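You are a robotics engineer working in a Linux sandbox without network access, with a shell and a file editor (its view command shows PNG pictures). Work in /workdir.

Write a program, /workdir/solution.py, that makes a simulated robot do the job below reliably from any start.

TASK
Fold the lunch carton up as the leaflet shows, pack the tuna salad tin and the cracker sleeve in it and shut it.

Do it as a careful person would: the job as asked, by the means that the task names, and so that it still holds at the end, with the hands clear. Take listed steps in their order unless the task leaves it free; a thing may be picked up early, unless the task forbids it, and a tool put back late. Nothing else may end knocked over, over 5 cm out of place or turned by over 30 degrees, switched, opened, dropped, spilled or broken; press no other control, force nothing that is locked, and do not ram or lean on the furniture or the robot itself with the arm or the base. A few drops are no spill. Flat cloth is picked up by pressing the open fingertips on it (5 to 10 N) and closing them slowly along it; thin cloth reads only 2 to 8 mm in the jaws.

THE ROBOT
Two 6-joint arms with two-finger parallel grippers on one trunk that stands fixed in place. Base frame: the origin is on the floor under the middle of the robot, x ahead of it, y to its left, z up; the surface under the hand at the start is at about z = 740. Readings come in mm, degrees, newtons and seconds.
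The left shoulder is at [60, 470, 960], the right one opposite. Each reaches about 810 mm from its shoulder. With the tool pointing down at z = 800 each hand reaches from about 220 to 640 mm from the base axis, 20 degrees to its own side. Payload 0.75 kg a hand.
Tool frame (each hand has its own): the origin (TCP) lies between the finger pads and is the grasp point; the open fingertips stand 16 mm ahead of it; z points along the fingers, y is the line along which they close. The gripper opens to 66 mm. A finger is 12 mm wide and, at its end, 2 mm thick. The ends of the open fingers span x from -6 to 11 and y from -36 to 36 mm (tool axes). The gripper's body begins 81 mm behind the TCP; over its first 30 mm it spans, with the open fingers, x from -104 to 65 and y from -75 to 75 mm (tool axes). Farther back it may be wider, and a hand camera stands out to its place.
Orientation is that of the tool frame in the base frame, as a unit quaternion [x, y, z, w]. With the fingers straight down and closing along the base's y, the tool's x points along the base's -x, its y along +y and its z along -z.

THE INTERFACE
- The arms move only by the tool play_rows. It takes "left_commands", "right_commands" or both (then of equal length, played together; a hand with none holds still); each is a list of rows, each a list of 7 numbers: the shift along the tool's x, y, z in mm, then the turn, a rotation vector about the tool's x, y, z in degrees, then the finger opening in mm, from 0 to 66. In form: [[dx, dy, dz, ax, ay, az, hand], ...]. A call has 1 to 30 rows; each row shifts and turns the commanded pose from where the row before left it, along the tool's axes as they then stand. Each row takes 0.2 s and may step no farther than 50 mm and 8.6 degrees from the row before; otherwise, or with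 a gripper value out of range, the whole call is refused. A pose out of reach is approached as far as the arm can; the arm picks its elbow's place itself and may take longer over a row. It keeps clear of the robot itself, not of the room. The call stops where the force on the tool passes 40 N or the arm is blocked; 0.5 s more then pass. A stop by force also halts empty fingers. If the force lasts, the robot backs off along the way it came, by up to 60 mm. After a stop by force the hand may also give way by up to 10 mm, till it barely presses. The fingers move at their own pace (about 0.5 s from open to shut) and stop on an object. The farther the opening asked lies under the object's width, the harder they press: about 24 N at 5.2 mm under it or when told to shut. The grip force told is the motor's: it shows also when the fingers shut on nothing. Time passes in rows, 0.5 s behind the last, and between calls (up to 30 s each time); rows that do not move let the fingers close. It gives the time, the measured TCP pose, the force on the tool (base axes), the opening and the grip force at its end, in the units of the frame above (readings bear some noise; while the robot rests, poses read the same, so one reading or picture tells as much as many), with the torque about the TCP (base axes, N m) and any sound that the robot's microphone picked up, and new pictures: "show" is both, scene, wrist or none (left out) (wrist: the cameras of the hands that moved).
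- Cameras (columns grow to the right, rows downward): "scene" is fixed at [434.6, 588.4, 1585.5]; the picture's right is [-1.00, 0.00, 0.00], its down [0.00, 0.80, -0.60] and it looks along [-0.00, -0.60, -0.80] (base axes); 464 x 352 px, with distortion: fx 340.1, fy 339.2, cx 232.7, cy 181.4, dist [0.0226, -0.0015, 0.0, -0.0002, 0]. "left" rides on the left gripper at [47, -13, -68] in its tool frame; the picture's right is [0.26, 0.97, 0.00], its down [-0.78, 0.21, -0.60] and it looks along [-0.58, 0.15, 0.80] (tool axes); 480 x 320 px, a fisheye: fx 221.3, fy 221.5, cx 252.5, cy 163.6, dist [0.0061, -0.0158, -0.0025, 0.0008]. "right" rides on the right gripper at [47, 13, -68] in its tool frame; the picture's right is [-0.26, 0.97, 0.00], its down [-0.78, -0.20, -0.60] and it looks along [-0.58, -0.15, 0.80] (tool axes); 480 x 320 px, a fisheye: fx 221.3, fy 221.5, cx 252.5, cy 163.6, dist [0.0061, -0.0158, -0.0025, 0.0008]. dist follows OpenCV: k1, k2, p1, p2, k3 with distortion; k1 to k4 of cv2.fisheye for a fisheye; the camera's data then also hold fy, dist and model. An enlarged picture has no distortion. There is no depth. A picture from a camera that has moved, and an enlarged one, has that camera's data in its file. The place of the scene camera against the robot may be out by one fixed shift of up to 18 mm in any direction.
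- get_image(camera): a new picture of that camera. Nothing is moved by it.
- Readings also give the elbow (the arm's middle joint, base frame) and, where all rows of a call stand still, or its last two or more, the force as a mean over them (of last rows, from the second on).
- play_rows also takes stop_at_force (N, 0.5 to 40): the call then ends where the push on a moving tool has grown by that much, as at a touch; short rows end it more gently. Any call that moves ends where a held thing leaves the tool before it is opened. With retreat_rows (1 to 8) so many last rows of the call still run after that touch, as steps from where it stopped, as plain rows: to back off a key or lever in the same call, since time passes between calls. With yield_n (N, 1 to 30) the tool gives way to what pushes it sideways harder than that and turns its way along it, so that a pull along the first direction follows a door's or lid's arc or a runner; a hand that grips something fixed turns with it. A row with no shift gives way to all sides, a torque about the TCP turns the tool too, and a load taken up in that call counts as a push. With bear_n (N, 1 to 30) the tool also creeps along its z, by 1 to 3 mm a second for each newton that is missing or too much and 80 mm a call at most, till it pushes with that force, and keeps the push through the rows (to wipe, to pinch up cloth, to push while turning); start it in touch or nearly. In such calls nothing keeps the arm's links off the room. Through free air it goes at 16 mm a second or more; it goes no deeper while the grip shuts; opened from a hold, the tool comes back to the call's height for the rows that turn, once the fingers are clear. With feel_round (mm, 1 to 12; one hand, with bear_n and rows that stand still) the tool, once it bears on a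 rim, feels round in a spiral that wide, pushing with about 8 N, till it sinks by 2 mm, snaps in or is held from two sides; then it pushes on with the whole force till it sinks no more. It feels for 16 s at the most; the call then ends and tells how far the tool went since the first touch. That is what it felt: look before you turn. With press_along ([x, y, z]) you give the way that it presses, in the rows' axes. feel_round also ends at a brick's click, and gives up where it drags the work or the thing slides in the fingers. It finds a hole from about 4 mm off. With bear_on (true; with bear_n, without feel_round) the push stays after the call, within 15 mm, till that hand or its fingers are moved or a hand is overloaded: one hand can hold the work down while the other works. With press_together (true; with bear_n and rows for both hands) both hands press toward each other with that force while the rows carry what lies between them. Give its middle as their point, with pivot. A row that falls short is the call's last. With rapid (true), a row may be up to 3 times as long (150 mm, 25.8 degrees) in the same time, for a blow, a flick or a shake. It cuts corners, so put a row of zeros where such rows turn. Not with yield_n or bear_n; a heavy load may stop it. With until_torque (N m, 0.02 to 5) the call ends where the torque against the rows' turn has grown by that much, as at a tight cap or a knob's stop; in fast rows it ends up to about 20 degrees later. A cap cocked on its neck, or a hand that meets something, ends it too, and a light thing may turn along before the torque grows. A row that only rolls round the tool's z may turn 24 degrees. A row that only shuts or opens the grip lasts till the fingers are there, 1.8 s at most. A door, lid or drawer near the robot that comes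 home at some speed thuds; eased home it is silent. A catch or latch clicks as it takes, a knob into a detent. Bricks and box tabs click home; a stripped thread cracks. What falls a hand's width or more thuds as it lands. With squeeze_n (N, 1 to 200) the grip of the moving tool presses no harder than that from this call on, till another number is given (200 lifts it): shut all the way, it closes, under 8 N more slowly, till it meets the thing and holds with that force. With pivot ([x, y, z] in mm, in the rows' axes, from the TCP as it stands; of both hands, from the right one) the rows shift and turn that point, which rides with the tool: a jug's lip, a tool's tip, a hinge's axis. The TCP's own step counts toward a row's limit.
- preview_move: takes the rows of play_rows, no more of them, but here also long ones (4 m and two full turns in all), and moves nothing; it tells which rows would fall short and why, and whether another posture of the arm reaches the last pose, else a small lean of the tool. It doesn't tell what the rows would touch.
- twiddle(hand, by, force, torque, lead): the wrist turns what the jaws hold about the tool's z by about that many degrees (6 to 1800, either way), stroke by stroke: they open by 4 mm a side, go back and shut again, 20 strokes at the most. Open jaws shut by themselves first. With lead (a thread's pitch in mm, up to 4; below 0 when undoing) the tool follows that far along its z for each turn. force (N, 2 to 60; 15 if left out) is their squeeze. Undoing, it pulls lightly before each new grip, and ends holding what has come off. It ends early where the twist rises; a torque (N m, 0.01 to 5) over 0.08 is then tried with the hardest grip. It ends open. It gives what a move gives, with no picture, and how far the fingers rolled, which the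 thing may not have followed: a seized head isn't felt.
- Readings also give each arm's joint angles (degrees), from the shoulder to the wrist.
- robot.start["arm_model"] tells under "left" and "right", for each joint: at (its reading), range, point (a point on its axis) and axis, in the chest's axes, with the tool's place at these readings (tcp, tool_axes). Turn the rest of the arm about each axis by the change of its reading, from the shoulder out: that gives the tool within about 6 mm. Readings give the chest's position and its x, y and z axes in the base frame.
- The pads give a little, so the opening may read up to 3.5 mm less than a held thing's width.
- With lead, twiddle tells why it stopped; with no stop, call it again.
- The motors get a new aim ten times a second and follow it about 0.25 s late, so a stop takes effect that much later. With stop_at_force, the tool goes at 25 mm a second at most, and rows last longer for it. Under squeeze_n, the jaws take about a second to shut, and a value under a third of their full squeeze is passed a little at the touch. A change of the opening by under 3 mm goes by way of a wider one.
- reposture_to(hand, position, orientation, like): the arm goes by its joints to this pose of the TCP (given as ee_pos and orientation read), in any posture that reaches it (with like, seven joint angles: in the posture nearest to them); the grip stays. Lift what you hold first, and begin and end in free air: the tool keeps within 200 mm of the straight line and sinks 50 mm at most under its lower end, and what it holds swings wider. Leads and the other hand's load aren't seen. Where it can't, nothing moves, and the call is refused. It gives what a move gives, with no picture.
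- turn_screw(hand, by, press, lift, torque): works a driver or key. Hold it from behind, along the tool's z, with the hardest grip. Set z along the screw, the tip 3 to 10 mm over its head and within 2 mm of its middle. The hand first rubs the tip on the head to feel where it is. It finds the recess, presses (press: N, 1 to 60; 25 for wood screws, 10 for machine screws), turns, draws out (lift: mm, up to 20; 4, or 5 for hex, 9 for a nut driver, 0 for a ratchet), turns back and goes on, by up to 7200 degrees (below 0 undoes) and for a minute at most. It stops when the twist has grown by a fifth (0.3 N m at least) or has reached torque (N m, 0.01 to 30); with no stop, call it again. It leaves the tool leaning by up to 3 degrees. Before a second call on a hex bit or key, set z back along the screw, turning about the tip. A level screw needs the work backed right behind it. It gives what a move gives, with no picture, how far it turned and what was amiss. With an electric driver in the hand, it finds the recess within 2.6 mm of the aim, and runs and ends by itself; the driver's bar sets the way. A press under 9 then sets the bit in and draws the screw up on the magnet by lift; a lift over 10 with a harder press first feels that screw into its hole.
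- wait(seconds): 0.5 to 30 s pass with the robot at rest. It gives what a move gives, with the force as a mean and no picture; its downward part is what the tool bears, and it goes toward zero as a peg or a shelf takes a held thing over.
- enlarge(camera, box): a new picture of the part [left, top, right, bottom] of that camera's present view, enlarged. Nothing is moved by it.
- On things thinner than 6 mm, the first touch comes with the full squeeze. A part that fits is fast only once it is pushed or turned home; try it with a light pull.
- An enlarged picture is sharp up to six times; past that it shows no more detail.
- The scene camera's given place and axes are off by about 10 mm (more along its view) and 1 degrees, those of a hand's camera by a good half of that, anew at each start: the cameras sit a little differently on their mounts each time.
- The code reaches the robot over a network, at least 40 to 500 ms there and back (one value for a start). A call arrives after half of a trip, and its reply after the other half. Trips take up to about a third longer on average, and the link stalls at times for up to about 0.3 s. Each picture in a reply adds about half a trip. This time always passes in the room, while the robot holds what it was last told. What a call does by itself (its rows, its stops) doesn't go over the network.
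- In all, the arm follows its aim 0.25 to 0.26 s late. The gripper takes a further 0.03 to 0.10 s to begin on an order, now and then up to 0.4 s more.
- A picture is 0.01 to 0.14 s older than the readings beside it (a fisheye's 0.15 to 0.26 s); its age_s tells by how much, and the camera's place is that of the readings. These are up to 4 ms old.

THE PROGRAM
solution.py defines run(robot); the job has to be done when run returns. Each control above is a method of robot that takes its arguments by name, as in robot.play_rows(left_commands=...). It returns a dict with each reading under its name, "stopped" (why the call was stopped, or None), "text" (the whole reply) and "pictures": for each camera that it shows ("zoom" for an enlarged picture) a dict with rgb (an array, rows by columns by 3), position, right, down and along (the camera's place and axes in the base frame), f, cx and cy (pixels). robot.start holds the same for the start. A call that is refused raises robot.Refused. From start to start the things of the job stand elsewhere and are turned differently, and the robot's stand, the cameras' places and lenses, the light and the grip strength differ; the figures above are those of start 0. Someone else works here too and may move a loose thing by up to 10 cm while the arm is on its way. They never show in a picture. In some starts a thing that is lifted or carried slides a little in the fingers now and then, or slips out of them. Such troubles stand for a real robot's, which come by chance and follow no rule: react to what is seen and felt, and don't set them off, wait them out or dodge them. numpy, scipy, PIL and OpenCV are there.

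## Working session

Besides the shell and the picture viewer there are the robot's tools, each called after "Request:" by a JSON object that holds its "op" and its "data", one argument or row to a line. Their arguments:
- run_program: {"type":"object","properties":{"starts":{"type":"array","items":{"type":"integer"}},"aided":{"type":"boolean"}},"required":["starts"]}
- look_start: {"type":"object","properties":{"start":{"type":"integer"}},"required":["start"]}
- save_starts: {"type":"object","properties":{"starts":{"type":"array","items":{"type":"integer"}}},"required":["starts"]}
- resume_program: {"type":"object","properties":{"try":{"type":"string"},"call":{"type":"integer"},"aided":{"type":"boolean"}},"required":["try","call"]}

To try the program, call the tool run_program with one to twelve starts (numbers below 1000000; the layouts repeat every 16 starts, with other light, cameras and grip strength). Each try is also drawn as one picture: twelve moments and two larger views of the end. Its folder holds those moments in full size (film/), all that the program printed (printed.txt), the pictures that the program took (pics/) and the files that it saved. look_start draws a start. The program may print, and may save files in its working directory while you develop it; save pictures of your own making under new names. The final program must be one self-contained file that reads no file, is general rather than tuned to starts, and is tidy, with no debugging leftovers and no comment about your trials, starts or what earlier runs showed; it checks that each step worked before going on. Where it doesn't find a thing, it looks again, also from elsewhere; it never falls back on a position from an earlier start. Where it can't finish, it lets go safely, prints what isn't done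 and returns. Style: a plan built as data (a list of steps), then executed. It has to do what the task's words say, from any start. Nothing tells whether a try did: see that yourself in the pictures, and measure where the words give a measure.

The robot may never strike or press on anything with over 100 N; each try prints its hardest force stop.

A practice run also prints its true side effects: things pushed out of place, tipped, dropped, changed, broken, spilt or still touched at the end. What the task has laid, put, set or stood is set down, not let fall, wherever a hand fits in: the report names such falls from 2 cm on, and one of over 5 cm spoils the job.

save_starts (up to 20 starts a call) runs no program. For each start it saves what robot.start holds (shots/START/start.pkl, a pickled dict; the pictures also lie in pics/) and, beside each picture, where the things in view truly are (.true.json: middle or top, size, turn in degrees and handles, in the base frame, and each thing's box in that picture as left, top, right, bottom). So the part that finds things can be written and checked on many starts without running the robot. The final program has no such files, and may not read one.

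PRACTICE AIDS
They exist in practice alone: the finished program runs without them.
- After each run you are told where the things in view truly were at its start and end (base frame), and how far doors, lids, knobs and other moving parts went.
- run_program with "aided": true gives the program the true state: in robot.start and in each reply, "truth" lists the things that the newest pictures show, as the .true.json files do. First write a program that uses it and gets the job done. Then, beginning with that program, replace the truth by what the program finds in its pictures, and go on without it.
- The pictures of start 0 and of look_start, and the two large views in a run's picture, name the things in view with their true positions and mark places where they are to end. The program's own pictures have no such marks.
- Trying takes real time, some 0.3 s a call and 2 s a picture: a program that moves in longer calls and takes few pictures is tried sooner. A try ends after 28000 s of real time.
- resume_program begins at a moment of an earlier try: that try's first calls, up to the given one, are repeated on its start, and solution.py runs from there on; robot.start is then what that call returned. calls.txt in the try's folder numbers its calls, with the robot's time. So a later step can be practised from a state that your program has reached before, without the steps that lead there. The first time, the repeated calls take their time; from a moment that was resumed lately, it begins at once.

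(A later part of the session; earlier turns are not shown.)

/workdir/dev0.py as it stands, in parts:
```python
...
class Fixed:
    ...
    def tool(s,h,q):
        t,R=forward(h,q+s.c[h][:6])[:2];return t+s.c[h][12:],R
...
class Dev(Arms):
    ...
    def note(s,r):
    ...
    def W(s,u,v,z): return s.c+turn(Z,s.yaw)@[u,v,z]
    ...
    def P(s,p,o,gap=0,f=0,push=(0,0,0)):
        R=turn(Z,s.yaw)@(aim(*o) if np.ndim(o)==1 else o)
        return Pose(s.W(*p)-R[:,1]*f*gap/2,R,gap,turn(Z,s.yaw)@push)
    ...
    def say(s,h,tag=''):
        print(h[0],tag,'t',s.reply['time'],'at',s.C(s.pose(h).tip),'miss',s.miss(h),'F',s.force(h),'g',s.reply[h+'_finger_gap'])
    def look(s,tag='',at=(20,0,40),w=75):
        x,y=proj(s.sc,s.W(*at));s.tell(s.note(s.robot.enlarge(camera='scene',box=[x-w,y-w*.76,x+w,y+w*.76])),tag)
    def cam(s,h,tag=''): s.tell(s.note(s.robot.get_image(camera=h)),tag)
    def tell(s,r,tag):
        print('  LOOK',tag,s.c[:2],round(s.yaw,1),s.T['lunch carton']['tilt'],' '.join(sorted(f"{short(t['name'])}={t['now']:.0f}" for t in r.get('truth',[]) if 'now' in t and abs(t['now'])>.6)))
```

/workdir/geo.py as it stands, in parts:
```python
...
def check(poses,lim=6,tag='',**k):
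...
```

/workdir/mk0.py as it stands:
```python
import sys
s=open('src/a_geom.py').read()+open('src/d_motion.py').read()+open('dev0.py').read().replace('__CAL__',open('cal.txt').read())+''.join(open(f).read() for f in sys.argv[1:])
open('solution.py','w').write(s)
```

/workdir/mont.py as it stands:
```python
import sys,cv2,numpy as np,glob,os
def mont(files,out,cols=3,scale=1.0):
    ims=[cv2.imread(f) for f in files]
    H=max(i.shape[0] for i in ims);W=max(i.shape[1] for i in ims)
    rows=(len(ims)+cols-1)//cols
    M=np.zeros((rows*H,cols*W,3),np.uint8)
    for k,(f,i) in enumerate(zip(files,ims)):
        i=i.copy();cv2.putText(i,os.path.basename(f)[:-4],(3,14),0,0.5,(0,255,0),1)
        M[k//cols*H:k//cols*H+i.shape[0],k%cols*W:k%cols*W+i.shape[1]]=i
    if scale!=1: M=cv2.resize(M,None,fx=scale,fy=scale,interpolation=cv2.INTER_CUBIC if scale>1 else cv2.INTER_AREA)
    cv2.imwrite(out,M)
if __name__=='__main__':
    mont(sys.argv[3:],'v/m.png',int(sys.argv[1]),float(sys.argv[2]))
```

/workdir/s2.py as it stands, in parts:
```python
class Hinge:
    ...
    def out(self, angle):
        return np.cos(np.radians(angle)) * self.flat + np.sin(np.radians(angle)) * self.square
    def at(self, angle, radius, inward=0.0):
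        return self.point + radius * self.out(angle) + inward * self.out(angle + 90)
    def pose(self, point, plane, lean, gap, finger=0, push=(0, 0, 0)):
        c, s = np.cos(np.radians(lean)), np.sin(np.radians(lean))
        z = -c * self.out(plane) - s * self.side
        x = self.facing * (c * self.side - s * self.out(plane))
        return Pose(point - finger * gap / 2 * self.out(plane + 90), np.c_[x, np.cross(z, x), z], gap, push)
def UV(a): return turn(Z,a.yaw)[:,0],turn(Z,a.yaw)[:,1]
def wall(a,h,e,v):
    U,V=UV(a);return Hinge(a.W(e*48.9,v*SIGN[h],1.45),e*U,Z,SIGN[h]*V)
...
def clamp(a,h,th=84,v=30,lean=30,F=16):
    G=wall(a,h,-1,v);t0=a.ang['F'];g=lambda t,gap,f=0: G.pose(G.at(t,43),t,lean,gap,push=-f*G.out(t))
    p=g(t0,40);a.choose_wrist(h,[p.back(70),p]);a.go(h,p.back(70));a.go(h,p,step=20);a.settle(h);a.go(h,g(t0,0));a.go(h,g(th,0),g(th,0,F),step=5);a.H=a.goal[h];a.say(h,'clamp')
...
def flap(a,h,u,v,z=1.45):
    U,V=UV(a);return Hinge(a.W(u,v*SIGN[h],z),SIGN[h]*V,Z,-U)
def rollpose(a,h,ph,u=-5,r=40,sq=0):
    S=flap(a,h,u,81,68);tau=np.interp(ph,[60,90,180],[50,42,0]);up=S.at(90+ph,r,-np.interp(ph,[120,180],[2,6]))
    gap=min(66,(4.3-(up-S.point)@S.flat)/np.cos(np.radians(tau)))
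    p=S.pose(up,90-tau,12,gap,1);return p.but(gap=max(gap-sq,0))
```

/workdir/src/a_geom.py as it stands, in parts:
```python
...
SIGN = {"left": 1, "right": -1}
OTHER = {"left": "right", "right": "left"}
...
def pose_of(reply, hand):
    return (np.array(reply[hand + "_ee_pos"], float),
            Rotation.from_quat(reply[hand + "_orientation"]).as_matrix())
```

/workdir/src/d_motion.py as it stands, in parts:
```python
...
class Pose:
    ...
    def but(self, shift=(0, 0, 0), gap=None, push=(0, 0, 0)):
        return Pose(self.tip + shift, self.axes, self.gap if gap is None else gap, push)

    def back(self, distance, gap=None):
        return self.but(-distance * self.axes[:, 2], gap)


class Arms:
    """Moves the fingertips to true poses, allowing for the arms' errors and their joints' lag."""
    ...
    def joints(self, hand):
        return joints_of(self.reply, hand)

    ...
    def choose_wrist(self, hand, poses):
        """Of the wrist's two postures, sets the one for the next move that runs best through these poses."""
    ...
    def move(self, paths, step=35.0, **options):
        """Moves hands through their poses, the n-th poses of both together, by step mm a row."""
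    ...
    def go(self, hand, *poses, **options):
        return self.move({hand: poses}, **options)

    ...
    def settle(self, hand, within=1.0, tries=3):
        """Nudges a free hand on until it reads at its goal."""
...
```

Request:
{"op": "resume_program", "data": {
  "try": "028_start0",
  "call": 139,
  "aided": true
}}

```text
start 0: the program ran to its end; ended at 319 s after 25 calls; force stops 0; side effects: lunch carton front is still touched; picture: runs/030_start0/film.png
truly, at the start (base frame, mm): lunch carton middle [382.0, -1.0, 741.0], turned -92.0 degrees; tuna salad tin middle [433.0, 342.0, 749.0], turned -69.0 degrees; lunch carton inside top [386.0, -1.0, 743.0], turned -92.0 degrees; cracker sleeve middle [360.0, -313.0, 749.0], turned -81.0 degrees; lunch carton left front ear middle [306.0, 102.0, 741.0], turned to -0.0 degrees (shut 90.0, open 0.0); lunch carton left outer wall middle [386.0, 114.0, 741.0], turned to -0.0 degrees (shut 90.0, open 0.0); lunch carton left wall top middle [387.0, 148.0, 741.0], turned to -0.0 degrees (shut 90.0, open 0.0); lunch carton left inner wall middle [388.0, 182.0, 741.0], turned to -0.0 degrees (shut 90.0, open 0.0); lunch carton right wall top middle [377.0, -151.0, 741.0], turned to -0.0 degrees (shut 90.0, open 0.0); lunch carton right front ear middle [300.0, -100.0, 741.0], turned to -0.0 degrees (shut 90.0, open 0.0); lunch carton right inner wall middle [376.0, -185.0, 741.0], turned to -0.0 degrees (shut 90.0, open 0.0); lunch carton right outer wall middle [378.0, -116.0, 741.0], turned to -0.0 degrees (shut 90.0, open 0.0); lunch carton front wall middle [302.0, 1.0, 741.0], turned to 0.0 degrees (shut 90.0, open 0.0); lunch carton left back ear middle [464.0, 97.0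, 741.0], turned to 0.0 degrees (shut 90.0, open 0.0); lunch carton right back ear middle [458.0, -105.0, 741.0], turned to 0.0 degrees (shut 90.0, open 0.0); lunch carton back wall middle [463.0, -4.0, 741.0], turned to -0.0 degrees (shut 90.0, open 0.0)
truly, at the end (base frame, mm): lunch carton middle [391.0, -6.0, 742.0], turned -91.0 degrees; tuna salad tin middle [433.0, 342.0, 749.0], turned -69.0 degrees; lunch carton inside top [395.0, -6.0, 743.0], turned -91.0 degrees; cracker sleeve middle [360.0, -313.0, 749.0], turned -81.0 degrees; lunch carton front wall middle [334.0, -5.0, 772.0], turned to 75.8 degrees (shut 90.0, open 0.0); lunch carton left inner wall middle [392.0, 93.0, 811.0], turned to 72.5 degrees (shut 90.0, open 0.0); lunch carton right front ear middle [352.0, -93.0, 775.0], turned to 69.1 degrees (shut 90.0, open 0.0); lunch carton left wall top middle [393.0, 119.0, 793.0], turned to 28.3 degrees (shut 90.0, open 0.0); lunch carton left front ear middle [356.0, 80.0, 776.0], turned to 74.5 degrees (shut 90.0, open 0.0); lunch carton left outer wall middle [393.0, 98.0, 766.0], turned to 50.0 degrees (shut 90.0, open 0.0); lunch carton left back ear middle [433.0, 81.0, 777.0], turned to 70.1 degrees (shut 90.0, open 0.0); lunch carton left lid wing middle [481.0, 88.0, 844.0], turned to 0.1 degrees (shut 90.0, open 0.0); lunch carton right outer wall middle [389.0, -121.0, 742.0], turned to 0.2 degrees (shut 90.0, open 0.0); lunch carton right back ear middle [431.0, -94.0, 777.0], turned to 69.0 degrees (shut 90.0, open 0.0); lunch carton back wall middle [451.0, -7.0, 771.0], turned to 68.7 degrees (shut 90.0, open 0.0); lunch carton lid middle [480.0, -7.0, 845.0], turned to 0.3 degrees (shut 90.0, open 0.0)
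truly, parts that move: lunch carton left front ear turns from 90 (shut) to 0 (open) degrees: -0 at the start, -0 to 90 on the way, 74.5 at the end; lunch carton left outer wall turns from 90 (shut) to 0 (open) degrees: -0 at the start, -0 to 90.5 on the way, 50 at the end; lunch carton left wall top turns from 90 (shut) to 0 (open) degrees: -0 at the start, -0.6 to 57.5 on the way, 28.3 at the end; lunch carton left inner wall turns from 90 (shut) to 0 (open) degrees: -0 at the start, -0 to 134.3 on the way, 72.5 at the end; lunch carton right wall top turns from 90 (shut) to 0 (open) degrees: -0 at the start, -0 to 0.7 on the way, 0.7 at the end; lunch carton right front ear turns from 90 (shut) to 0 (open) degrees: -0 at the start, -0 to 69.1 on the way, 69.1 at the end; lunch carton right inner wall turns from 90 (shut) to 0 (open) degrees: -0 at the start, -0 to -0 on the way, -0 at the end; lunch carton right outer wall turns from 90 (shut) to 0 (open) degrees: -0 at the start, -0 to 0.3 on the way, 0.2 at the end
  LOOK  [389.8  -4.7] -0.4 0 B=69 F=77 lbe=70 lfe=73 liw=20 low=45 rbe=69 rfe=69 rwt=1
  LOOK  [389.8  -4.7] -0.4 0 B=69 F=77 lbe=70 lfe=73 liw=20 low=45 rbe=69 rfe=69 rwt=1
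  LOOK in [389.8  -4.3] -0.4 0 B=69 F=76 lbe=70 lfe=72 liw=20 low=45 rbe=69 rfe=69 rwt=1
  LOOK 50 [390.   -4.3] -0.1 0 B=69 F=76 lbe=90 lfe=90 liw=45 low=90 lwt=7 rbe=69 rfe=69
l 90 t 306.0 at [-1.6 63.4 51. ] miss [3.4 0.2 0.9] F [-2.   3.8  3.5] g 60.5
  LOOK  [390.   -4.7] -0.1 0 B=69 F=76 lbe=90 lfe=90 liw=80 low=90 lwt=12 rbe=69 rfe=69
l 120 t 309.1 at [-1.  65.5 41.6] miss [4.  0.2 2.5] F [-3.3  5.9  3.3] g 45.4
  LOOK  [390.2  -5.3] -0.9 0 B=69 F=76 lbe=90 lfe=90 liw=108 low=90 lwt=10 rbe=69 rfe=69
l 150 t 311.9 at [-2.8 69.8 34.8] miss [ 2.2 -1.7  2.9] F [-2.3  4.   3.9] g 29.8
  LOOK  [390.8  -5.7] -0.9 0 B=69 F=76 lbe=90 lfe=90 liw=134 low=90 lwt=9 rbe=69 rfe=69
l 180 t 313.6 at [-3.2 77.  31.3] miss [ 1.8 -3.2  3.3] F [-2.5  4.7  2.4] g 13.1
  LOOK  [391.  -6.] -1.3 0 B=69 F=76 lbe=90 lfe=90 liw=125 low=90 lwt=46 rbe=69 rfe=69
l pinch t 315.2 at [-3.5 79.9 30.8] miss [ 2.1 -0.6  2.8] F [-3.3  6.2  4.7] g 8.0
  LOOK  [391.  -6.] -1.3 0 B=69 F=76 lbe=90 lfe=90 liw=122 low=90 lwt=58 rbe=69 rfe=69
  LOOK rel [390.8  -5.8] -1.1 0 B=69 F=76 lbe=70 lfe=74 liw=72 low=50 lwt=28 rbe=69 rfe=69
  LOOK  [390.8  -5.8] -1.1 0 B=69 F=76 lbe=70 lfe=74 liw=72 low=50 lwt=28 rbe=69 rfe=69
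```

```bash
cd /workdir && cp e.py e_roll.py; tail -9 runs/030_start0/calls.txt | cut -c1-80
cat > e.py <<'E'
def run(robot):
    h='left';Arms.anchor=Arms.resync
    a=Dev(robot);a.cam('left');a.look()
    for sq in (8,14,20):
        p=rollpose(a,h,180,r=24).but(gap=13);a.go(h,p);a.settle(h)
        a.go(h,p.but(gap=0),squeeze_n=sq);a.say(h,'pinch');a.cam(h)
        a.go(h,p.but((0,0,-8),0,(0,0,-1.5*sq)),step=1);a.say(h,'down');a.cam(h)
        a.go(h,a.pose(h).but(gap=0));a.go(h,a.goal[h].but(gap=16));a.cam(h,'loose')
    a.go(h,a.goal[h].but(gap=40));a.go(h,a.goal[h].back(70));a.cam(h,'rel');a.look(at=(0,100*SIGN[h],30))
E
python3 mk0.py s2.py e.py
```

```text
156 312.1 s get_image
157 313.6 s play_rows
158 313.8 s get_image
159 315.2 s play_rows
160 315.4 s get_image
161 317.3 s play_rows
162 318.6 s play_rows
163 318.7 s get_image
164 319.0 s enlarge
```

Request:
{"op": "resume_program", "data": {
  "try": "030_start0",
  "call": 160,
  "aided": true
}}

```text
start 0: the program ran to its end; ended at 349 s after 36 calls; force stops 0; side effects: lunch carton front is still touched; picture: runs/031_start0/film.png
truly, at the start (base frame, mm): lunch carton middle [382.0, -1.0, 741.0], turned -92.0 degrees; tuna salad tin middle [433.0, 342.0, 749.0], turned -69.0 degrees; lunch carton inside top [386.0, -1.0, 743.0], turned -92.0 degrees; cracker sleeve middle [360.0, -313.0, 749.0], turned -81.0 degrees; lunch carton left front ear middle [306.0, 102.0, 741.0], turned to -0.0 degrees (shut 90.0, open 0.0); lunch carton left outer wall middle [386.0, 114.0, 741.0], turned to -0.0 degrees (shut 90.0, open 0.0); lunch carton left wall top middle [387.0, 148.0, 741.0], turned to -0.0 degrees (shut 90.0, open 0.0); lunch carton left inner wall middle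 [388.0, 182.0, 741.0], turned to -0.0 degrees (shut 90.0, open 0.0); lunch carton right wall top middle [377.0, -151.0, 741.0], turned to -0.0 degrees (shut 90.0, open 0.0); lunch carton right front ear middle [300.0, -100.0, 741.0], turned to -0.0 degrees (shut 90.0, open 0.0); lunch carton right inner wall middle [376.0, -185.0, 741.0], turned to -0.0 degrees (shut 90.0, open 0.0); lunch carton right outer wall middle [378.0, -116.0, 741.0], turned to -0.0 degrees (shut 90.0, open 0.0); lunch carton front wall middle [302.0, 1.0, 741.0], turned to 0.0 degrees (shut 90.0, open 0.0); lunch carton left back ear middle [464.0, 97.0, 741.0], turned to 0.0 degrees (shut 90.0, open 0.0); lunch carton right back ear middle [458.0, -105.0, 741.0], turned to 0.0 degrees (shut 90.0, open 0.0); lunch carton back wall middle [463.0, -4.0, 741.0], turned to -0.0 degrees (shut 90.0, open 0.0)
truly, at the end (base frame, mm): lunch carton middle [389.0, -3.0, 742.0], turned -89.0 degrees; tuna salad tin middle [433.0, 342.0, 749.0], turned -69.0 degrees; lunch carton inside top [393.0, -3.0, 743.0], turned -89.0 degrees; cracker sleeve middle [360.0, -313.0, 749.0], turned -81.0 degrees; lunch carton front wall middle [333.0, -3.0, 773.0], turned to 76.8 degrees (shut 90.0, open 0.0); lunch carton left inner wall middle [389.0, 94.0, 809.0], turned to 72.6 degrees (shut 90.0, open 0.0); lunch carton right front ear middle [354.0, -91.0, 776.0], turned to 69.1 degrees (shut 90.0, open 0.0); lunch carton left wall top middle [388.0, 122.0, 794.0], turned to 34.1 degrees (shut 90.0, open 0.0); lunch carton left front ear middle [353.0, 82.0, 776.0], turned to 75.2 degrees (shut 90.0, open 0.0); lunch carton left outer wall middle [388.0, 101.0, 766.0], turned to 49.8 degrees (shut 90.0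, open 0.0); lunch carton left back ear middle [429.0, 85.0, 777.0], turned to 70.1 degrees (shut 90.0, open 0.0); lunch carton left lid wing middle [478.0, 93.0, 844.0], turned to 0.1 degrees (shut 90.0, open 0.0); lunch carton right outer wall middle [390.0, -118.0, 742.0], turned to 0.6 degrees (shut 90.0, open 0.0); lunch carton right back ear middle [431.0, -90.0, 777.0], turned to 69.0 degrees (shut 90.0, open 0.0); lunch carton back wall middle [450.0, -2.0, 771.0], turned to 68.8 degrees (shut 90.0, open 0.0); lunch carton lid middle [479.0, -2.0, 844.0], turned to 0.2 degrees (shut 90.0, open 0.0)
truly, parts that move: lunch carton left front ear turns from 90 (shut) to 0 (open) degrees: -0 at the start, -0 to 90 on the way, 75.2 at the end; lunch carton left outer wall turns from 90 (shut) to 0 (open) degrees: -0 at the start, -0 to 90.5 on the way, 49.8 at the end; lunch carton left wall top turns from 90 (shut) to 0 (open) degrees: -0 at the start, -0.6 to 60.7 on the way, 34.1 at the end; lunch carton left inner wall turns from 90 (shut) to 0 (open) degrees: -0 at the start, -0 to 134.3 on the way, 72.6 at the end; lunch carton right wall top turns from 90 (shut) to 0 (open) degrees: -0 at the start, -0 to 0.7 on the way, 0.7 at the end; lunch carton right front ear turns from 90 (shut) to 0 (open) degrees: -0 at the start, -0 to 69.1 on the way, 69.1 at the end; lunch carton right inner wall turns from 90 (shut) to 0 (open) degrees: -0 at the start, -0 to -0 on the way, -0 at the end; lunch carton right outer wall turns from 90 (shut) to 0 (open) degrees: -0 at the start, -0 to 2 on the way, 0.6 at the end
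  LOOK  [391.  -6.] -1.3 0 B=69 F=76 lbe=90 lfe=90 liw=122 low=90 lwt=58 rbe=69 rfe=69
  LOOK  [391.  -6.] -1.3 0 B=69 F=76 lbe=90 lfe=90 liw=122 low=90 lwt=58 rbe=69 rfe=69
  TEXT ['stopped in row 1 (left hand): the held thing left the tool; the commanded pose is now the measured one']
l pinch t 319.7 at [-7.9 80.  39.8] miss [-2.9 -0.1 -4.2] F [-1.5  1.7 -5.4] g 10.6
  LOOK  [391.8  -4.3] -0.9 1 B=69 F=76 lbe=90 lfe=90 liw=122 low=90 lwt=52 rbe=69 rfe=69
l down t 322.9 at [-6.2 78.5 31.5] miss [-0.9  0.  -4.5] F [-0.9 -2.2 15.1] g 8.3
  LOOK  [392.8  -6. ] -1.1 0 B=69 F=76 lbe=90 lfe=90 liw=120 low=90 lwt=60 rbe=69 rfe=69 row=1
  LOOK loose [392.8  -6. ] -1.1 0 B=69 F=76 lbe=90 lfe=90 liw=118 low=90 lwt=53 rbe=69 rfe=69 row=1
l pinch t 328.9 at [-4.6 80.9 44.4] miss [0.4 0.7 0.4] F [-0.4  0.3 -2.4] g 9.0
  LOOK  [392.   -3.7] -0.6 1 B=69 F=76 lbe=90 lfe=90 liw=122 low=90 lwt=55 rbe=69 rfe=69 row=1
l down t 332.1 at [-3.9 78.8 31.1] miss [-0.4  0.9 -4.9] F [ 1.  -3.  20.3] g 8.5
  LOOK  [391.8  -5. ] -0.2 0 B=69 F=76 lbe=90 lfe=90 liw=120 low=90 lwt=60 rbe=69 rfe=69 row=1
  LOOK loose [391.2  -5. ] -0.2 0 B=69 F=76 lbe=90 lfe=90 liw=119 low=90 lwt=52 rbe=69 rfe=69 row=1
l pinch t 339.8 at [-3.3 80.7 41.8] miss [ 1.7  0.5 -2.2] F [-0.1  0.   1.7] g 8.4
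  LOOK  [391.  -4.] 0.0 1 B=69 F=76 lbe=90 lfe=90 liw=122 low=90 lwt=56 rbe=69 rfe=69 row=1
l down t 342.5 at [-3.3 80.1 35.5] miss [ 1.2  0.9 -0.5] F [ 0.7 -3.2 29.1] g 8.6
  LOOK  [390.8  -4.7] 0.4 1 B=69 F=77 lbe=90 lfe=90 liw=119 low=90 lwt=60 rbe=69 rfe=69 row=1
  LOOK loose [390.2  -4. ] 0.2 0 B=69 F=77 lbe=90 lfe=90 liw=118 low=90 lwt=53 rbe=69 rfe=69 row=1
  LOOK rel [389.   -2.8] 0.7 1 B=69 F=77 lbe=70 lfe=75 liw=73 low=50 lwt=34 rbe=69 rfe=69
  LOOK  [389.   -2.8] 0.7 1 B=69 F=77 lbe=70 lfe=75 liw=73 low=50 lwt=34 rbe=69 rfe=69
```

```bash
cd /workdir
cat > e.py <<'E'
def raise_side(a,h):
    o=OTHER[h];s=h[0];clamp(a,o,a.ang['F']+2);H=a.H;U,V=UV(a)
    O=flap(a,h,-25,83.3)
    g=lambda t,r=112: O.pose(O.at(t,r)+3*Z,np.interp(t,[0,90],[40,55]),12,66,-1)
    p=g(0,145);a.choose_wrist(h,[p]+[g(t) for t in range(0,91,15)]);a.go(h,p.but(70*Z),p)
    a.go(o,H.but(),H.but(40*Z+6*U),step=8);c,y=a.c,a.yaw;a.cam(h,'lifted');a.c,a.yaw=c,y
    a.go(h,g(0),step=8)
    a.move({h:[g(10)],o:[H.but(),H]},step=6);a.cam(h,'down')
    a.go(h,*[g(t) for t in np.linspace(20,88,6)],step=10);a.cam(h,'up')
    a.go(h,*[g(t) for t in np.linspace(75,35,4)],step=12);a.go(h,g(35,170));a.cam(h,'rel')
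def roll(a,h):
    s=h[0];O=flap(a,h,-5,83.3);o0=a.ang[s+'ow']
    rise=lambda o,ph=0: O.pose(O.at(o,65)+43*O.out(o+ph),35,12,66,1)
    p=rise(o0-16);a.choose_wrist(h,[p]+[rollpose(a,h,x) for x in range(60,181,20)])
    a.go(h,p.back(50));a.go(h,p,step=20);a.cam(h,'in')
    a.go(h,*[rise(o) for o in np.linspace(o0,90,4)],step=8)
    for ph in (20,45): a.go(h,rise(90,ph),step=5);a.cam(h,ph)
    for ph in (90,120,150,180):
        a.go(h,*[rollpose(a,h,x) for x in (ph-20,ph-10,ph)],step=4);a.say(h,ph);a.cam(h)
    a.go(h,a.goal[h].but(gap=0));a.say(h,'pinch');a.cam(h)
    a.go(h,a.goal[h].but(gap=40));a.go(h,a.goal[h].back(70));a.cam(h,'rel');a.look(at=(0,100*SIGN[h],30))
def run(robot):
    a=Dev(robot);a.look();raise_side(a,'left');roll(a,'left')
E
sed -i 's/S=flap(a,h,u,81,68)/S=flap(a,h,u,81,65)/' s2.py; python3 mk0.py s2.py e.py
```

```text
(no output)
```

Request:
{"op": "resume_program", "data": {
  "try": "026_start0",
  "call": 111,
  "aided": true
}}

```text
start 0: the program ran to its end; ended at 302 s after 44 calls; force stops 1, the hardest at 40 N; side effects: lunch carton front is still touched; picture: runs/032_start0/film.png
truly, at the start (base frame, mm): lunch carton middle [382.0, -1.0, 741.0], turned -92.0 degrees; tuna salad tin middle [433.0, 342.0, 749.0], turned -69.0 degrees; lunch carton inside top [386.0, -1.0, 743.0], turned -92.0 degrees; cracker sleeve middle [360.0, -313.0, 749.0], turned -81.0 degrees; lunch carton left front ear middle [306.0, 102.0, 741.0], turned to -0.0 degrees (shut 90.0, open 0.0); lunch carton left outer wall middle [386.0, 114.0, 741.0], turned to -0.0 degrees (shut 90.0, open 0.0); lunch carton left wall top middle [387.0, 148.0, 741.0], turned to -0.0 degrees (shut 90.0, open 0.0); lunch carton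 left inner wall middle [388.0, 182.0, 741.0], turned to -0.0 degrees (shut 90.0, open 0.0); lunch carton right wall top middle [377.0, -151.0, 741.0], turned to -0.0 degrees (shut 90.0, open 0.0); lunch carton right front ear middle [300.0, -100.0, 741.0], turned to -0.0 degrees (shut 90.0, open 0.0); lunch carton right inner wall middle [376.0, -185.0, 741.0], turned to -0.0 degrees (shut 90.0, open 0.0); lunch carton right outer wall middle [378.0, -116.0, 741.0], turned to -0.0 degrees (shut 90.0, open 0.0); lunch carton front wall middle [302.0, 1.0, 741.0], turned to 0.0 degrees (shut 90.0, open 0.0); lunch carton left back ear middle [464.0, 97.0, 741.0], turned to 0.0 degrees (shut 90.0, open 0.0); lunch carton right back ear middle [458.0, -105.0, 741.0], turned to 0.0 degrees (shut 90.0, open 0.0); lunch carton back wall middle [463.0, -4.0, 741.0], turned to -0.0 degrees (shut 90.0, open 0.0)
truly, at the end (base frame, mm): lunch carton middle [385.0, -5.0, 742.0], turned -89.0 degrees; tuna salad tin middle [433.0, 342.0, 749.0], turned -69.0 degrees; lunch carton inside top [389.0, -5.0, 743.0], turned -89.0 degrees; cracker sleeve middle [360.0, -313.0, 749.0], turned -81.0 degrees; lunch carton left inner wall middle [384.0, 91.0, 812.0], turned to 58.0 degrees (shut 90.0, open 0.0); lunch carton front wall middle [329.0, -5.0, 772.0], turned to 77.6 degrees (shut 90.0, open 0.0); lunch carton right front ear middle [350.0, -93.0, 775.0], turned to 69.1 degrees (shut 90.0, open 0.0); lunch carton left wall top middle [383.0, 118.0, 794.0], turned to 42.7 degrees (shut 90.0, open 0.0); lunch carton left front ear middle [349.0, 80.0, 775.0], turned to 76.4 degrees (shut 90.0, open 0.0); lunch carton left outer wall middle [384.0, 99.0, 766.0], turned to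 51.1 degrees (shut 90.0, open 0.0); lunch carton left back ear middle [425.0, 83.0, 777.0], turned to 70.2 degrees (shut 90.0, open 0.0); lunch carton left lid wing middle [472.0, 91.0, 844.0], turned to 0.1 degrees (shut 90.0, open 0.0); lunch carton right outer wall middle [386.0, -120.0, 742.0], turned to 0.2 degrees (shut 90.0, open 0.0); lunch carton right back ear middle [427.0, -92.0, 777.0], turned to 69.0 degrees (shut 90.0, open 0.0); lunch carton back wall middle [445.0, -4.0, 771.0], turned to 68.8 degrees (shut 90.0, open 0.0); lunch carton lid middle [474.0, -4.0, 845.0], turned to 0.3 degrees (shut 90.0, open 0.0)
truly, parts that move: lunch carton left front ear turns from 90 (shut) to 0 (open) degrees: -0 at the start, -0 to 102.4 on the way, 76.4 at the end; lunch carton left outer wall turns from 90 (shut) to 0 (open) degrees: -0 at the start, -0 to 93 on the way, 51.1 at the end; lunch carton left wall top turns from 90 (shut) to 0 (open) degrees: -0 at the start, -0 to 77.5 on the way, 42.7 at the end; lunch carton left inner wall turns from 90 (shut) to 0 (open) degrees: -0 at the start, -0 to 110.4 on the way, 58 at the end; lunch carton right wall top turns from 90 (shut) to 0 (open) degrees: -0 at the start, -0 to 0.7 on the way, 0.7 at the end; lunch carton right front ear turns from 90 (shut) to 0 (open) degrees: -0 at the start, -0 to 69.2 on the way, 69.1 at the end; lunch carton right inner wall turns from 90 (shut) to 0 (open) degrees: -0 at the start, -0 to -0 on the way, -0 at the end; lunch carton right outer wall turns from 90 (shut) to 0 (open) degrees: -0 at the start, -0 to 0.3 on the way, 0.2 at the end
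  LOOK  [385.2  -4.3] -0.3 0 F=76 lfe=71 rbe=69 rfe=69 rwt=1
r clamp t 256.0 at [-55.6 -30.1  43.7] miss [ 2.1 -0.1  0.1] F [-7.  -8.6 19.5] g 2.4
  LOOK lifted [386.   -5.8] 0.0 23 B=72 F=57 lbe=70 lfe=71 rbe=69 rfe=69 rwt=1
  LOOK down [385.2  -5. ] 0.2 0 B=72 F=78 lbe=70 lfe=71 liw=5 low=11 lwt=5 rbe=69 rfe=69 rwt=1
  LOOK up [385.2  -5. ] 0.2 0 B=69 F=77 lbe=86 lfe=87 liw=6 low=83 lwt=7 rbe=69 rfe=69
  LOOK rel [385.8  -5. ] 0.2 0 B=69 F=76 lbe=70 lfe=72 liw=1 low=39 lwt=1 rbe=69 rfe=69 rwt=1
  TEXT ['stopped in row 3 (left hand): the force on the tool passed its limit at 40 N (the readings are from after the stop); the commanded pose is now the measured one']
  LOOK in [385.8  -5. ] 0.2 0 B=69 F=76 lbe=70 lfe=72 liw=1 low=39 lwt=1 rbe=69 rfe=69 rwt=1
  LOOK 20 [386.   -5.2] 0.0 0 B=69 F=77 lbe=91 lfe=92 liw=10 low=91 lwt=12 rbe=69 rfe=69
  LOOK 45 [386.   -5.3] 0.1 0 B=69 F=77 lbe=98 lfe=102 liw=13 low=93 lwt=29 rbe=69 rfe=69
l 90 t 289.8 at [-3.9 63.5 48.7] miss [1.1 0.4 1.6] F [-3.3  5.5  4.2] g 60.0
  LOOK  [386.   -5.7] 0.1 0 B=69 F=77 lbe=95 lfe=101 liw=13 low=92 lwt=72 rbe=69 rfe=69
l 120 t 293.4 at [-3.2 65.  37.4] miss [ 1.8 -0.3  1.3] F [-3.1  6.1  4.8] g 45.1
  LOOK  [387.   -6.8] -0.6 0 B=69 F=77 lbe=89 lfe=94 liw=45 low=89 lwt=78 rbe=69 rfe=69
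l 150 t 296.0 at [-5.2 71.6 28.9] miss [-0.2  0.2 -0. ] F [-2.5  6.4  2.8] g 27.2
  LOOK  [388.   -7.7] -0.7 0 B=69 F=77 lbe=89 lfe=89 liw=79 low=89 lwt=74 rbe=69 rfe=69
l 180 t 298.1 at [-5.8 78.1 27.1] miss [-0.8 -2.   2.1] F [-4.2  6.   3.8] g 11.8
  LOOK  [388.2  -8. ] -1.1 0 B=69 F=77 lbe=89 lfe=89 liw=105 low=90 lwt=71 rbe=69 rfe=69
l pinch t 299.4 at [-5.9 79.8 27. ] miss [-0.2 -0.7  2. ] F [-4.2  5.8  6.6] g 8.3
  LOOK  [388.8  -8.3] -0.9 0 B=69 F=78 lbe=89 lfe=90 liw=110 low=90 lwt=70 rbe=69 rfe=69
  LOOK rel [385.   -4.7] 0.7 0 B=69 F=78 lbe=70 lfe=76 liw=58 low=51 lwt=43 rbe=69 rfe=69
  LOOK  [385.   -4.7] 0.7 0 B=69 F=78 lbe=70 lfe=76 liw=58 low=51 lwt=43 rbe=69 rfe=69
```

```bash
cd /workdir && cp e.py e_side.py; python3 mont.py 3 0.9 $(ls runs/032_start0/pics/*.png | tail -6); tail -12 runs/032_start0/calls.txt | cut -c1-60
```

```text
144 293.4 s play_rows
145 293.5 s get_image
146 296.0 s play_rows
147 296.1 s get_image
148 298.1 s play_rows
149 298.2 s get_image
150 299.4 s play_rows
151 299.5 s get_image
152 300.6 s play_rows
153 301.9 s play_rows
154 302.1 s get_image
155 302.3 s enlarge
```

View /workdir/v/m.png

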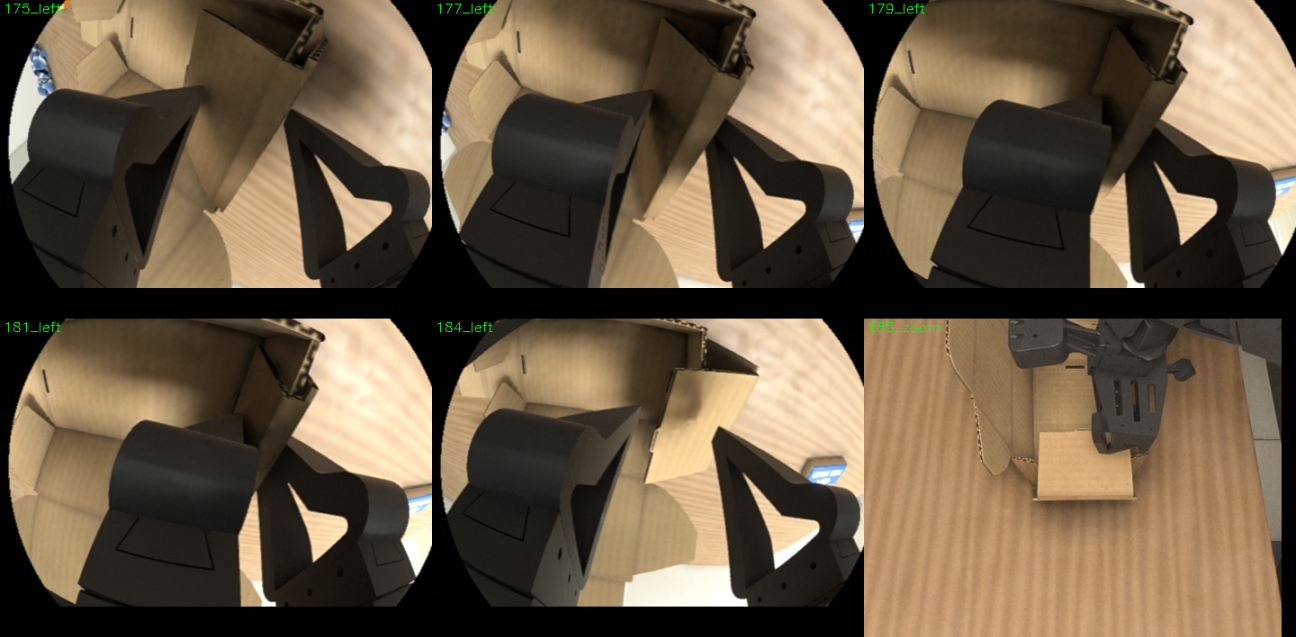

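```bash
cd /workdir && cat >> dev0.py <<'E'
    def zoom(s,h,at,w=40):
        c=s.note(s.robot.get_image(camera=h))['pictures'][h];k=s.model.c[h];t,R=s.model.tool(h,s.joints(h));t0,R0=pose_of(s.reply,h)
        d=R0@((s.W(*at)-t)@R-k[6:9])+t0-c['position'];x,y,z=d@c['right'],d@c['down'],d@c['along'];r=np.hypot(x,y);th=np.arctan2(r,z)
        x,y=c['cx']+c['f']*th*x/r,c['cy']+c['f']*th*y/r;print('zoom',x,y)
        s.tell(s.note(s.robot.enlarge(camera=h,box=[max(x-w,0),max(y-w*.7,0),min(x+w,479),min(y+w*.7,319)])),'')
E
cat > e.py <<'E'
def run(robot):
    h='left';o='right';Arms.anchor=Arms.resync
    a=Dev(robot);a.cam('left');a.look()
    a.go(h,a.goal[h].but(gap=18));G=wall(a,o,-1,30);a.go(o,G.pose(G.at(90,43),90,30,0,push=(0,0,-8)),step=3);a.cam(h,'F90')
    p=rollpose(a,h,180,r=50,u=-12).but(gap=18);a.go(h,p);a.settle(h)
    for g in (14,10,7,4):
        a.go(h,p.but(gap=g));a.say(h,g);a.cam(h)
    a.go(o,a.goal[o].but(gap=0));a.go(o,a.goal[o].but(gap=50));a.go(o,a.goal[o].back(70))
    a.go(o,a.P((-15,-30,110),(90,65,180),66));a.zoom(o,(0,76,5),25);a.zoom(o,(0,76,35),70)
E
python3 mk0.py s2.py e.py
```

```text
(no output)
```

Request:
{"op": "resume_program", "data": {
  "try": "032_start0",
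  "call": 149,
  "aided": true
}}

```text
start 0: the program ran to its end; ended at 321 s after 26 calls; force stops 1, the hardest at 40 N; side effects: lunch carton left side is still touched; lunch carton left inner is still touched; picture: runs/033_start0/film.png
truly, at the start (base frame, mm): lunch carton middle [382.0, -1.0, 741.0], turned -92.0 degrees; tuna salad tin middle [433.0, 342.0, 749.0], turned -69.0 degrees; lunch carton inside top [386.0, -1.0, 743.0], turned -92.0 degrees; cracker sleeve middle [360.0, -313.0, 749.0], turned -81.0 degrees; lunch carton left front ear middle [306.0, 102.0, 741.0], turned to -0.0 degrees (shut 90.0, open 0.0); lunch carton left outer wall middle [386.0, 114.0, 741.0], turned to -0.0 degrees (shut 90.0, open 0.0); lunch carton left wall top middle [387.0, 148.0, 741.0], turned to -0.0 degrees (shut 90.0, open 0.0); lunch carton left inner wall middle [388.0, 182.0, 741.0], turned to -0.0 degrees (shut 90.0, open 0.0); lunch carton right wall top middle [377.0, -151.0, 741.0], turned to -0.0 degrees (shut 90.0, open 0.0); lunch carton right front ear middle [300.0, -100.0, 741.0], turned to -0.0 degrees (shut 90.0, open 0.0); lunch carton right inner wall middle [376.0, -185.0, 741.0], turned to -0.0 degrees (shut 90.0, open 0.0); lunch carton right outer wall middle [378.0, -116.0, 741.0], turned to -0.0 degrees (shut 90.0, open 0.0); lunch carton front wall middle [302.0, 1.0, 741.0], turned to 0.0 degrees (shut 90.0, open 0.0); lunch carton left back ear middle [464.0, 97.0, 741.0], turned to 0.0 degrees (shut 90.0, open 0.0); lunch carton right back ear middle [458.0, -105.0, 741.0], turned to 0.0 degrees (shut 90.0, open 0.0); lunch carton back wall middle [463.0, -4.0, 741.0], turned to -0.0 degrees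 (shut 90.0, open 0.0)
truly, at the end (base frame, mm): lunch carton middle [387.0, -7.0, 742.0], turned -91.0 degrees; tuna salad tin middle [433.0, 342.0, 749.0], turned -69.0 degrees; lunch carton inside top [391.0, -7.0, 743.0], turned -91.0 degrees; lunch carton left outer wall middle [388.0, 76.0, 774.0], turned to 90.0 degrees (shut 90.0, open 0.0); lunch carton left inner wall middle [388.0, 70.0, 777.0], turned to 111.5 degrees (shut 90.0, open 0.0); lunch carton left front ear middle [360.0, 73.0, 772.0], turned to 89.5 degrees (shut 90.0, open 0.0); lunch carton left wall top middle [388.0, 73.0, 806.0], turned to 68.6 degrees (shut 90.0, open 0.0); lunch carton left back ear middle [428.0, 72.0, 778.0], turned to 89.5 degrees (shut 90.0, open 0.0); lunch carton front wall middle [337.0, -6.0, 773.0], turned to 88.9 degrees (shut 90.0, open 0.0); lunch carton right front ear middle [355.0, -94.0, 772.0], turned to 69.1 degrees (shut 90.0, open 0.0); lunch carton right back ear middle [426.0, -96.0, 777.0], turned to 69.0 degrees (shut 90.0, open 0.0); lunch carton back wall middle [447.0, -8.0, 771.0], turned to 68.8 degrees (shut 90.0, open 0.0); lunch carton right lid wing middle [474.0, -104.0, 844.0], turned to 0.0 degrees (shut 90.0, open 0.0); lunch carton lid middle [476.0, -9.0, 845.0], turned to 0.3 degrees (shut 90.0, open 0.0); lunch carton left lid wing middle [477.0, 86.0, 844.0], turned to 0.1 degrees (shut 90.0, open 0.0); lunch carton right outer wall middle [385.0, -122.0, 742.0], turned to 0.5 degrees (shut 90.0, open 0.0)
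truly, parts that move: lunch carton left front ear turns from 90 (shut) to 0 (open) degrees: -0 at the start, -0 to 102.4 on the way, 89.5 at the end; lunch carton left outer wall turns from 90 (shut) to 0 (open) degrees: -0 at the start, -0 to 93 on the way, 90 at the end; lunch carton left wall top turns from 90 (shut) to 0 (open) degrees: -0 at the start, -0 to 77.5 on the way, 68.6 at the end; lunch carton left inner wall turns from 90 (shut) to 0 (open) degrees: -0 at the start, -0 to 111.5 on the way, 111.5 at the end; lunch carton right wall top turns from 90 (shut) to 0 (open) degrees: -0 at the start, -0 to 0.7 on the way, 0.7 at the end; lunch carton right front ear turns from 90 (shut) to 0 (open) degrees: -0 at the start, -0 to 69.2 on the way, 69.1 at the end; lunch carton right inner wall turns from 90 (shut) to 0 (open) degrees: -0 at the start, -0 to -0 on the way, -0 at the end; lunch carton right outer wall turns from 90 (shut) to 0 (open) degrees: -0 at the start, -0 to 0.6 on the way, 0.5 at the end
  LOOK  [388.2  -8. ] -1.1 0 B=69 F=78 lbe=89 lfe=89 liw=107 low=90 lwt=70 rbe=69 rfe=69
  LOOK  [388.2  -8. ] -1.1 0 B=69 F=78 lbe=89 lfe=89 liw=107 low=90 lwt=70 rbe=69 rfe=69
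  LOOK F90 [387.  -7.] -0.8 0 B=69 F=88 lbe=89 lfe=89 liw=101 low=89 lwt=66 rbe=69 rfe=69
l 14 t 306.0 at [-11.3  79.3  14. ] miss [ 0.7 -0.9 -1. ] F [-2.1  0.6  0. ] g 14.3
  LOOK  [387.   -6.8] -0.7 0 B=69 F=89 lbe=89 lfe=89 liw=107 low=90 lwt=69 rbe=69 rfe=69 rwt=1
l 10 t 307.1 at [-10.8  79.9  13.9] miss [ 1.  -0.1 -1.1] F [-2.6  4.2 -0.6] g 8.8
  LOOK  [387.   -6.8] -0.7 0 B=69 F=89 lbe=90 lfe=90 liw=111 low=90 lwt=69 rbe=69 rfe=69 rwt=1
l 7 t 308.9 at [-10.   79.5  14. ] miss [ 1.8 -0.5 -1. ] F [ 0.2 -0.3 -0.4] g 8.5
  LOOK  [387.   -7.2] -0.7 0 B=69 F=89 lbe=90 lfe=90 liw=112 low=90 lwt=68 rbe=69 rfe=69 rwt=1
l 4 t 310.5 at [-10.   79.8  14. ] miss [ 1.8 -0.5 -1. ] F [ 0.1 -0.7  1.3] g 8.4
  LOOK  [387.   -7.2] -0.7 0 B=69 F=89 lbe=90 lfe=90 liw=112 low=90 lwt=68 rbe=69 rfe=69 rwt=1
zoom 285.4982802857796 105.6184846637723
  LOOK  [386.9  -7.1] -0.9 0 B=69 F=89 lbe=90 lfe=90 liw=112 low=90 lwt=69 rbe=69 rfe=69
zoom 281.7956167399441 85.27497940115201
  LOOK  [386.9  -7.1] -0.9 0 B=69 F=89 lbe=90 lfe=90 liw=112 low=90 lwt=69 rbe=69 rfe=69
```

```bash
cd /workdir && python3 mont.py 2 1.4 $(ls runs/033_start0/pics/*zoom.png | tail -2)
```

```text
(no output)
```

View /workdir/v/m.png

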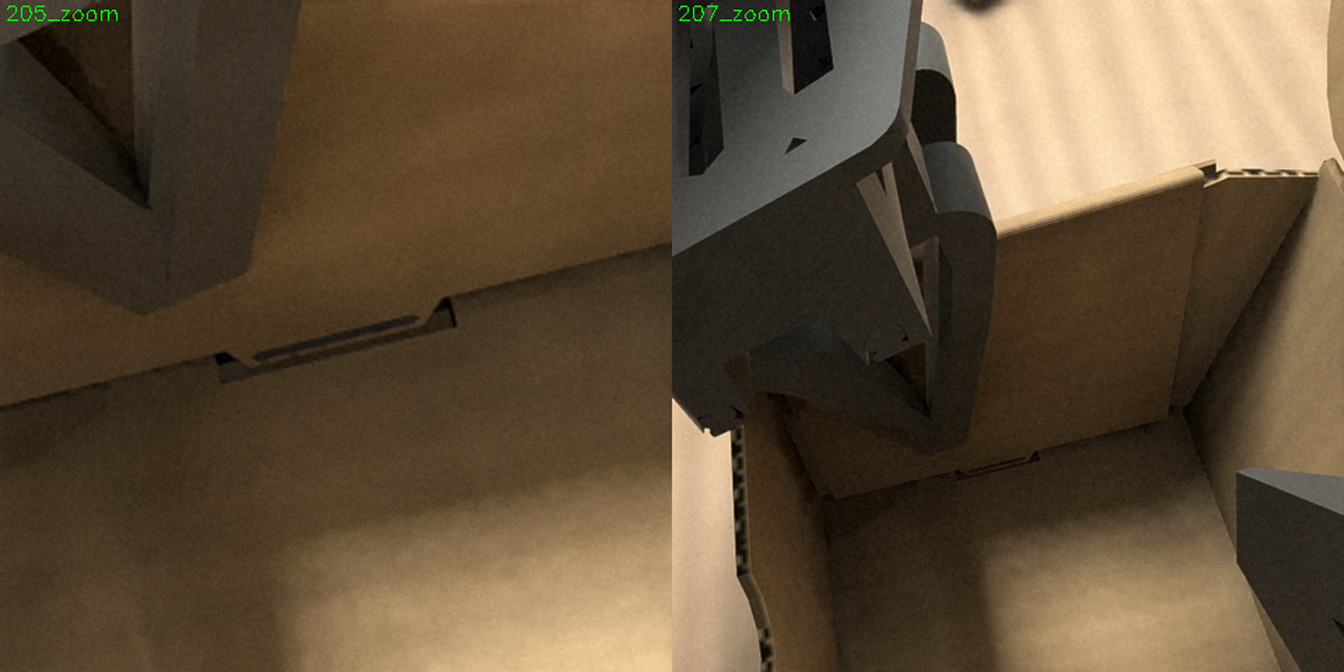

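```bash
cd /workdir && cat > g1.py <<'E'
exec(open('geo.py').read());exec(open('s2.py').read())
a.c[0]=387;h='left';o='right'
for u,lean,r in ((-12,12,50),(-18,20,40)):
  S=flap(a,h,u,80,65-r);p=S.pose(S.point,90,lean,10);print(u,lean,r)
  for uu,oo in ((25,(85,60,-90)),(22,(90,55,-90)),(22,(80,65,-90)),(22,(80,75,180)),(22,(75,75,180))):
    check({h:p,o:a.P((uu,80,68),oo,0)},tag=(uu,oo),F=88,B=72,low=90,lwt=90,liw=90,lbe=90,lfe=90,rfe=70,rbe=70,lim=8)
E
python3 g1.py | sed 's/\(tip\|f\).\/l\(..\) [-0-9]*,\? \?//g'; tail -2 runs/033_start0/calls.txt
```

```text
-12 12 50
(25, (85, 60, -90)) L[88, 14, 46, -64], f-/F 8, R[81, -83, -32, -30], cam/L 0, hands f- 0
(22, (90, 55, -90)) L[88, 14, 46, -64], f-/F 8, R[76, 79, 35, 165], cam/L 0, hands f- 0
(22, (80, 65, -90)) L[88, 14, 46, -64], f-/F 8, R[87, -61, -32, -47], cam/L 4, hands f- 0
(22, (80, 75, 180)) L[88, 14, 46, -64], f-/F 8, R[88, -48, -44, -151], rail/F 2, rail/B 3, rail/L 0, hous/table -14, hous/rfe 0, hous/rbe 0, hands f- 0
(22, (75, 75, 180)) L[88, 14, 46, -64], f-/F 8, R[90, -38, -42, -157], rail/F 4, rail/B 3, rail/L 0, body/F 7, hous/table -14, hous/F 4, hous/rfe 0, hands f- 0
-18 20 40
(25, (85, 60, -90)) L[93, 26, 42, -77], f+/F 8, f-/F 2, R[81, -83, -32, -30], cam/L 0, hands rail 3
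(22, (90, 55, -90)) L[93, 26, 42, -77], f+/F 8, f-/F 2, R[76, 79, 35, 165], cam/L 0, hands rail 5
(22, (80, 65, -90)) L[93, 26, 42, -77], f+/F 8, f-/F 2, R[87, -61, -32, -47], cam/L 4, hands rail 1
(22, (80, 75, 180)) L[93, 26, 42, -77], f+/F 8, f-/F 2, R[88, -48, -44, -151], rail/F 2, rail/B 3, rail/L 0, hous/table -14, hous/rfe 0, hous/rbe 0, hands rail 1
(22, (75, 75, 180)) L[93, 26, 42, -77], f+/F 8, f-/F 2, R[90, -38, -42, -157], rail/F 4, rail/B 3, rail/L 0, body/F 7, hous/table -14, hous/F 4, hous/rfe 0, hands rail 1
174 320.6 s get_image
175 320.8 s enlarge
```

```bash
cd /workdir && sed -n 128,136p runs/032_start0/calls.txt | cut -c1-70; cat >> s2.py <<'E'
def rollpose(a,h,ph,u=-5):
    S=flap(a,h,u,83.3,64.5);tau=np.interp(ph,[0,90,170],[55,42,0]);r=np.interp(ph,[0,90,150,180],[26,33,42,54])
    up=S.at(90+min(ph,90),6.7)+r*S.out(90+ph)-1.5*S.out(180+ph)
    gap=(2-(up-S.point)@S.flat)/np.cos(np.radians(tau))
    return S.pose(up,90-tau,12,max(gap,56) if ph<90 else gap,1)
def roll(a,h):
    s=h[0];o=OTHER[h];O=flap(a,h,-5,83.3);o0=a.ang[s+'ow']
    rise=lambda k: O.pose(O.at(o0+k*(90-o0),108-12*k,-20+18*k),35,12,20+36*k,1)
    p=rise(0);a.choose_wrist(h,[p]+[rollpose(a,h,x) for x in range(0,181,20)])
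    a.go(h,p.back(50));a.go(h,p,step=20);a.cam(h,'in')
    a.go(h,*[rise(k) for k in (.25,.5,.75,1)],step=8)
    G=wall(a,o,-1,30);a.go(o,G.pose(G.at(89,43),89,30,0,push=(0,0,-14)),step=3)
    for ph in (45,90,120,150,180):
        a.go(h,*[rollpose(a,h,x) for x in (ph-20,ph-10,ph)],step=4);a.say(h,ph);a.cam(h)
    a.go(h,a.goal[h].but(gap=0,push=(0,0,-6)));a.say(h,'pinch');a.cam(h)
    a.go(h,a.goal[h].but(gap=40));a.go(h,a.goal[h].back(70));a.cam(h,'rel');a.look(at=(0,100*SIGN[h],30))
E
cat > e.py <<'E'
def run(robot):
    Arms.anchor=Arms.resync
    a=Dev(robot);a.cam('left');a.look();a.go('right',a.goal['right'].but(gap=0,push=(0,0,-16)));roll(a,'left')
E
python3 mk0.py s2.py e.py
```

```text
128 266.7 s get_image
129 270.8 s play_rows
130 271.0 s get_image
131 274.1 s play_rows
132 275.4 s play_rows
133 275.6 s get_image
134 277.5 s play_rows
135 278.9 s play_rows
136 279.0 s get_image
```

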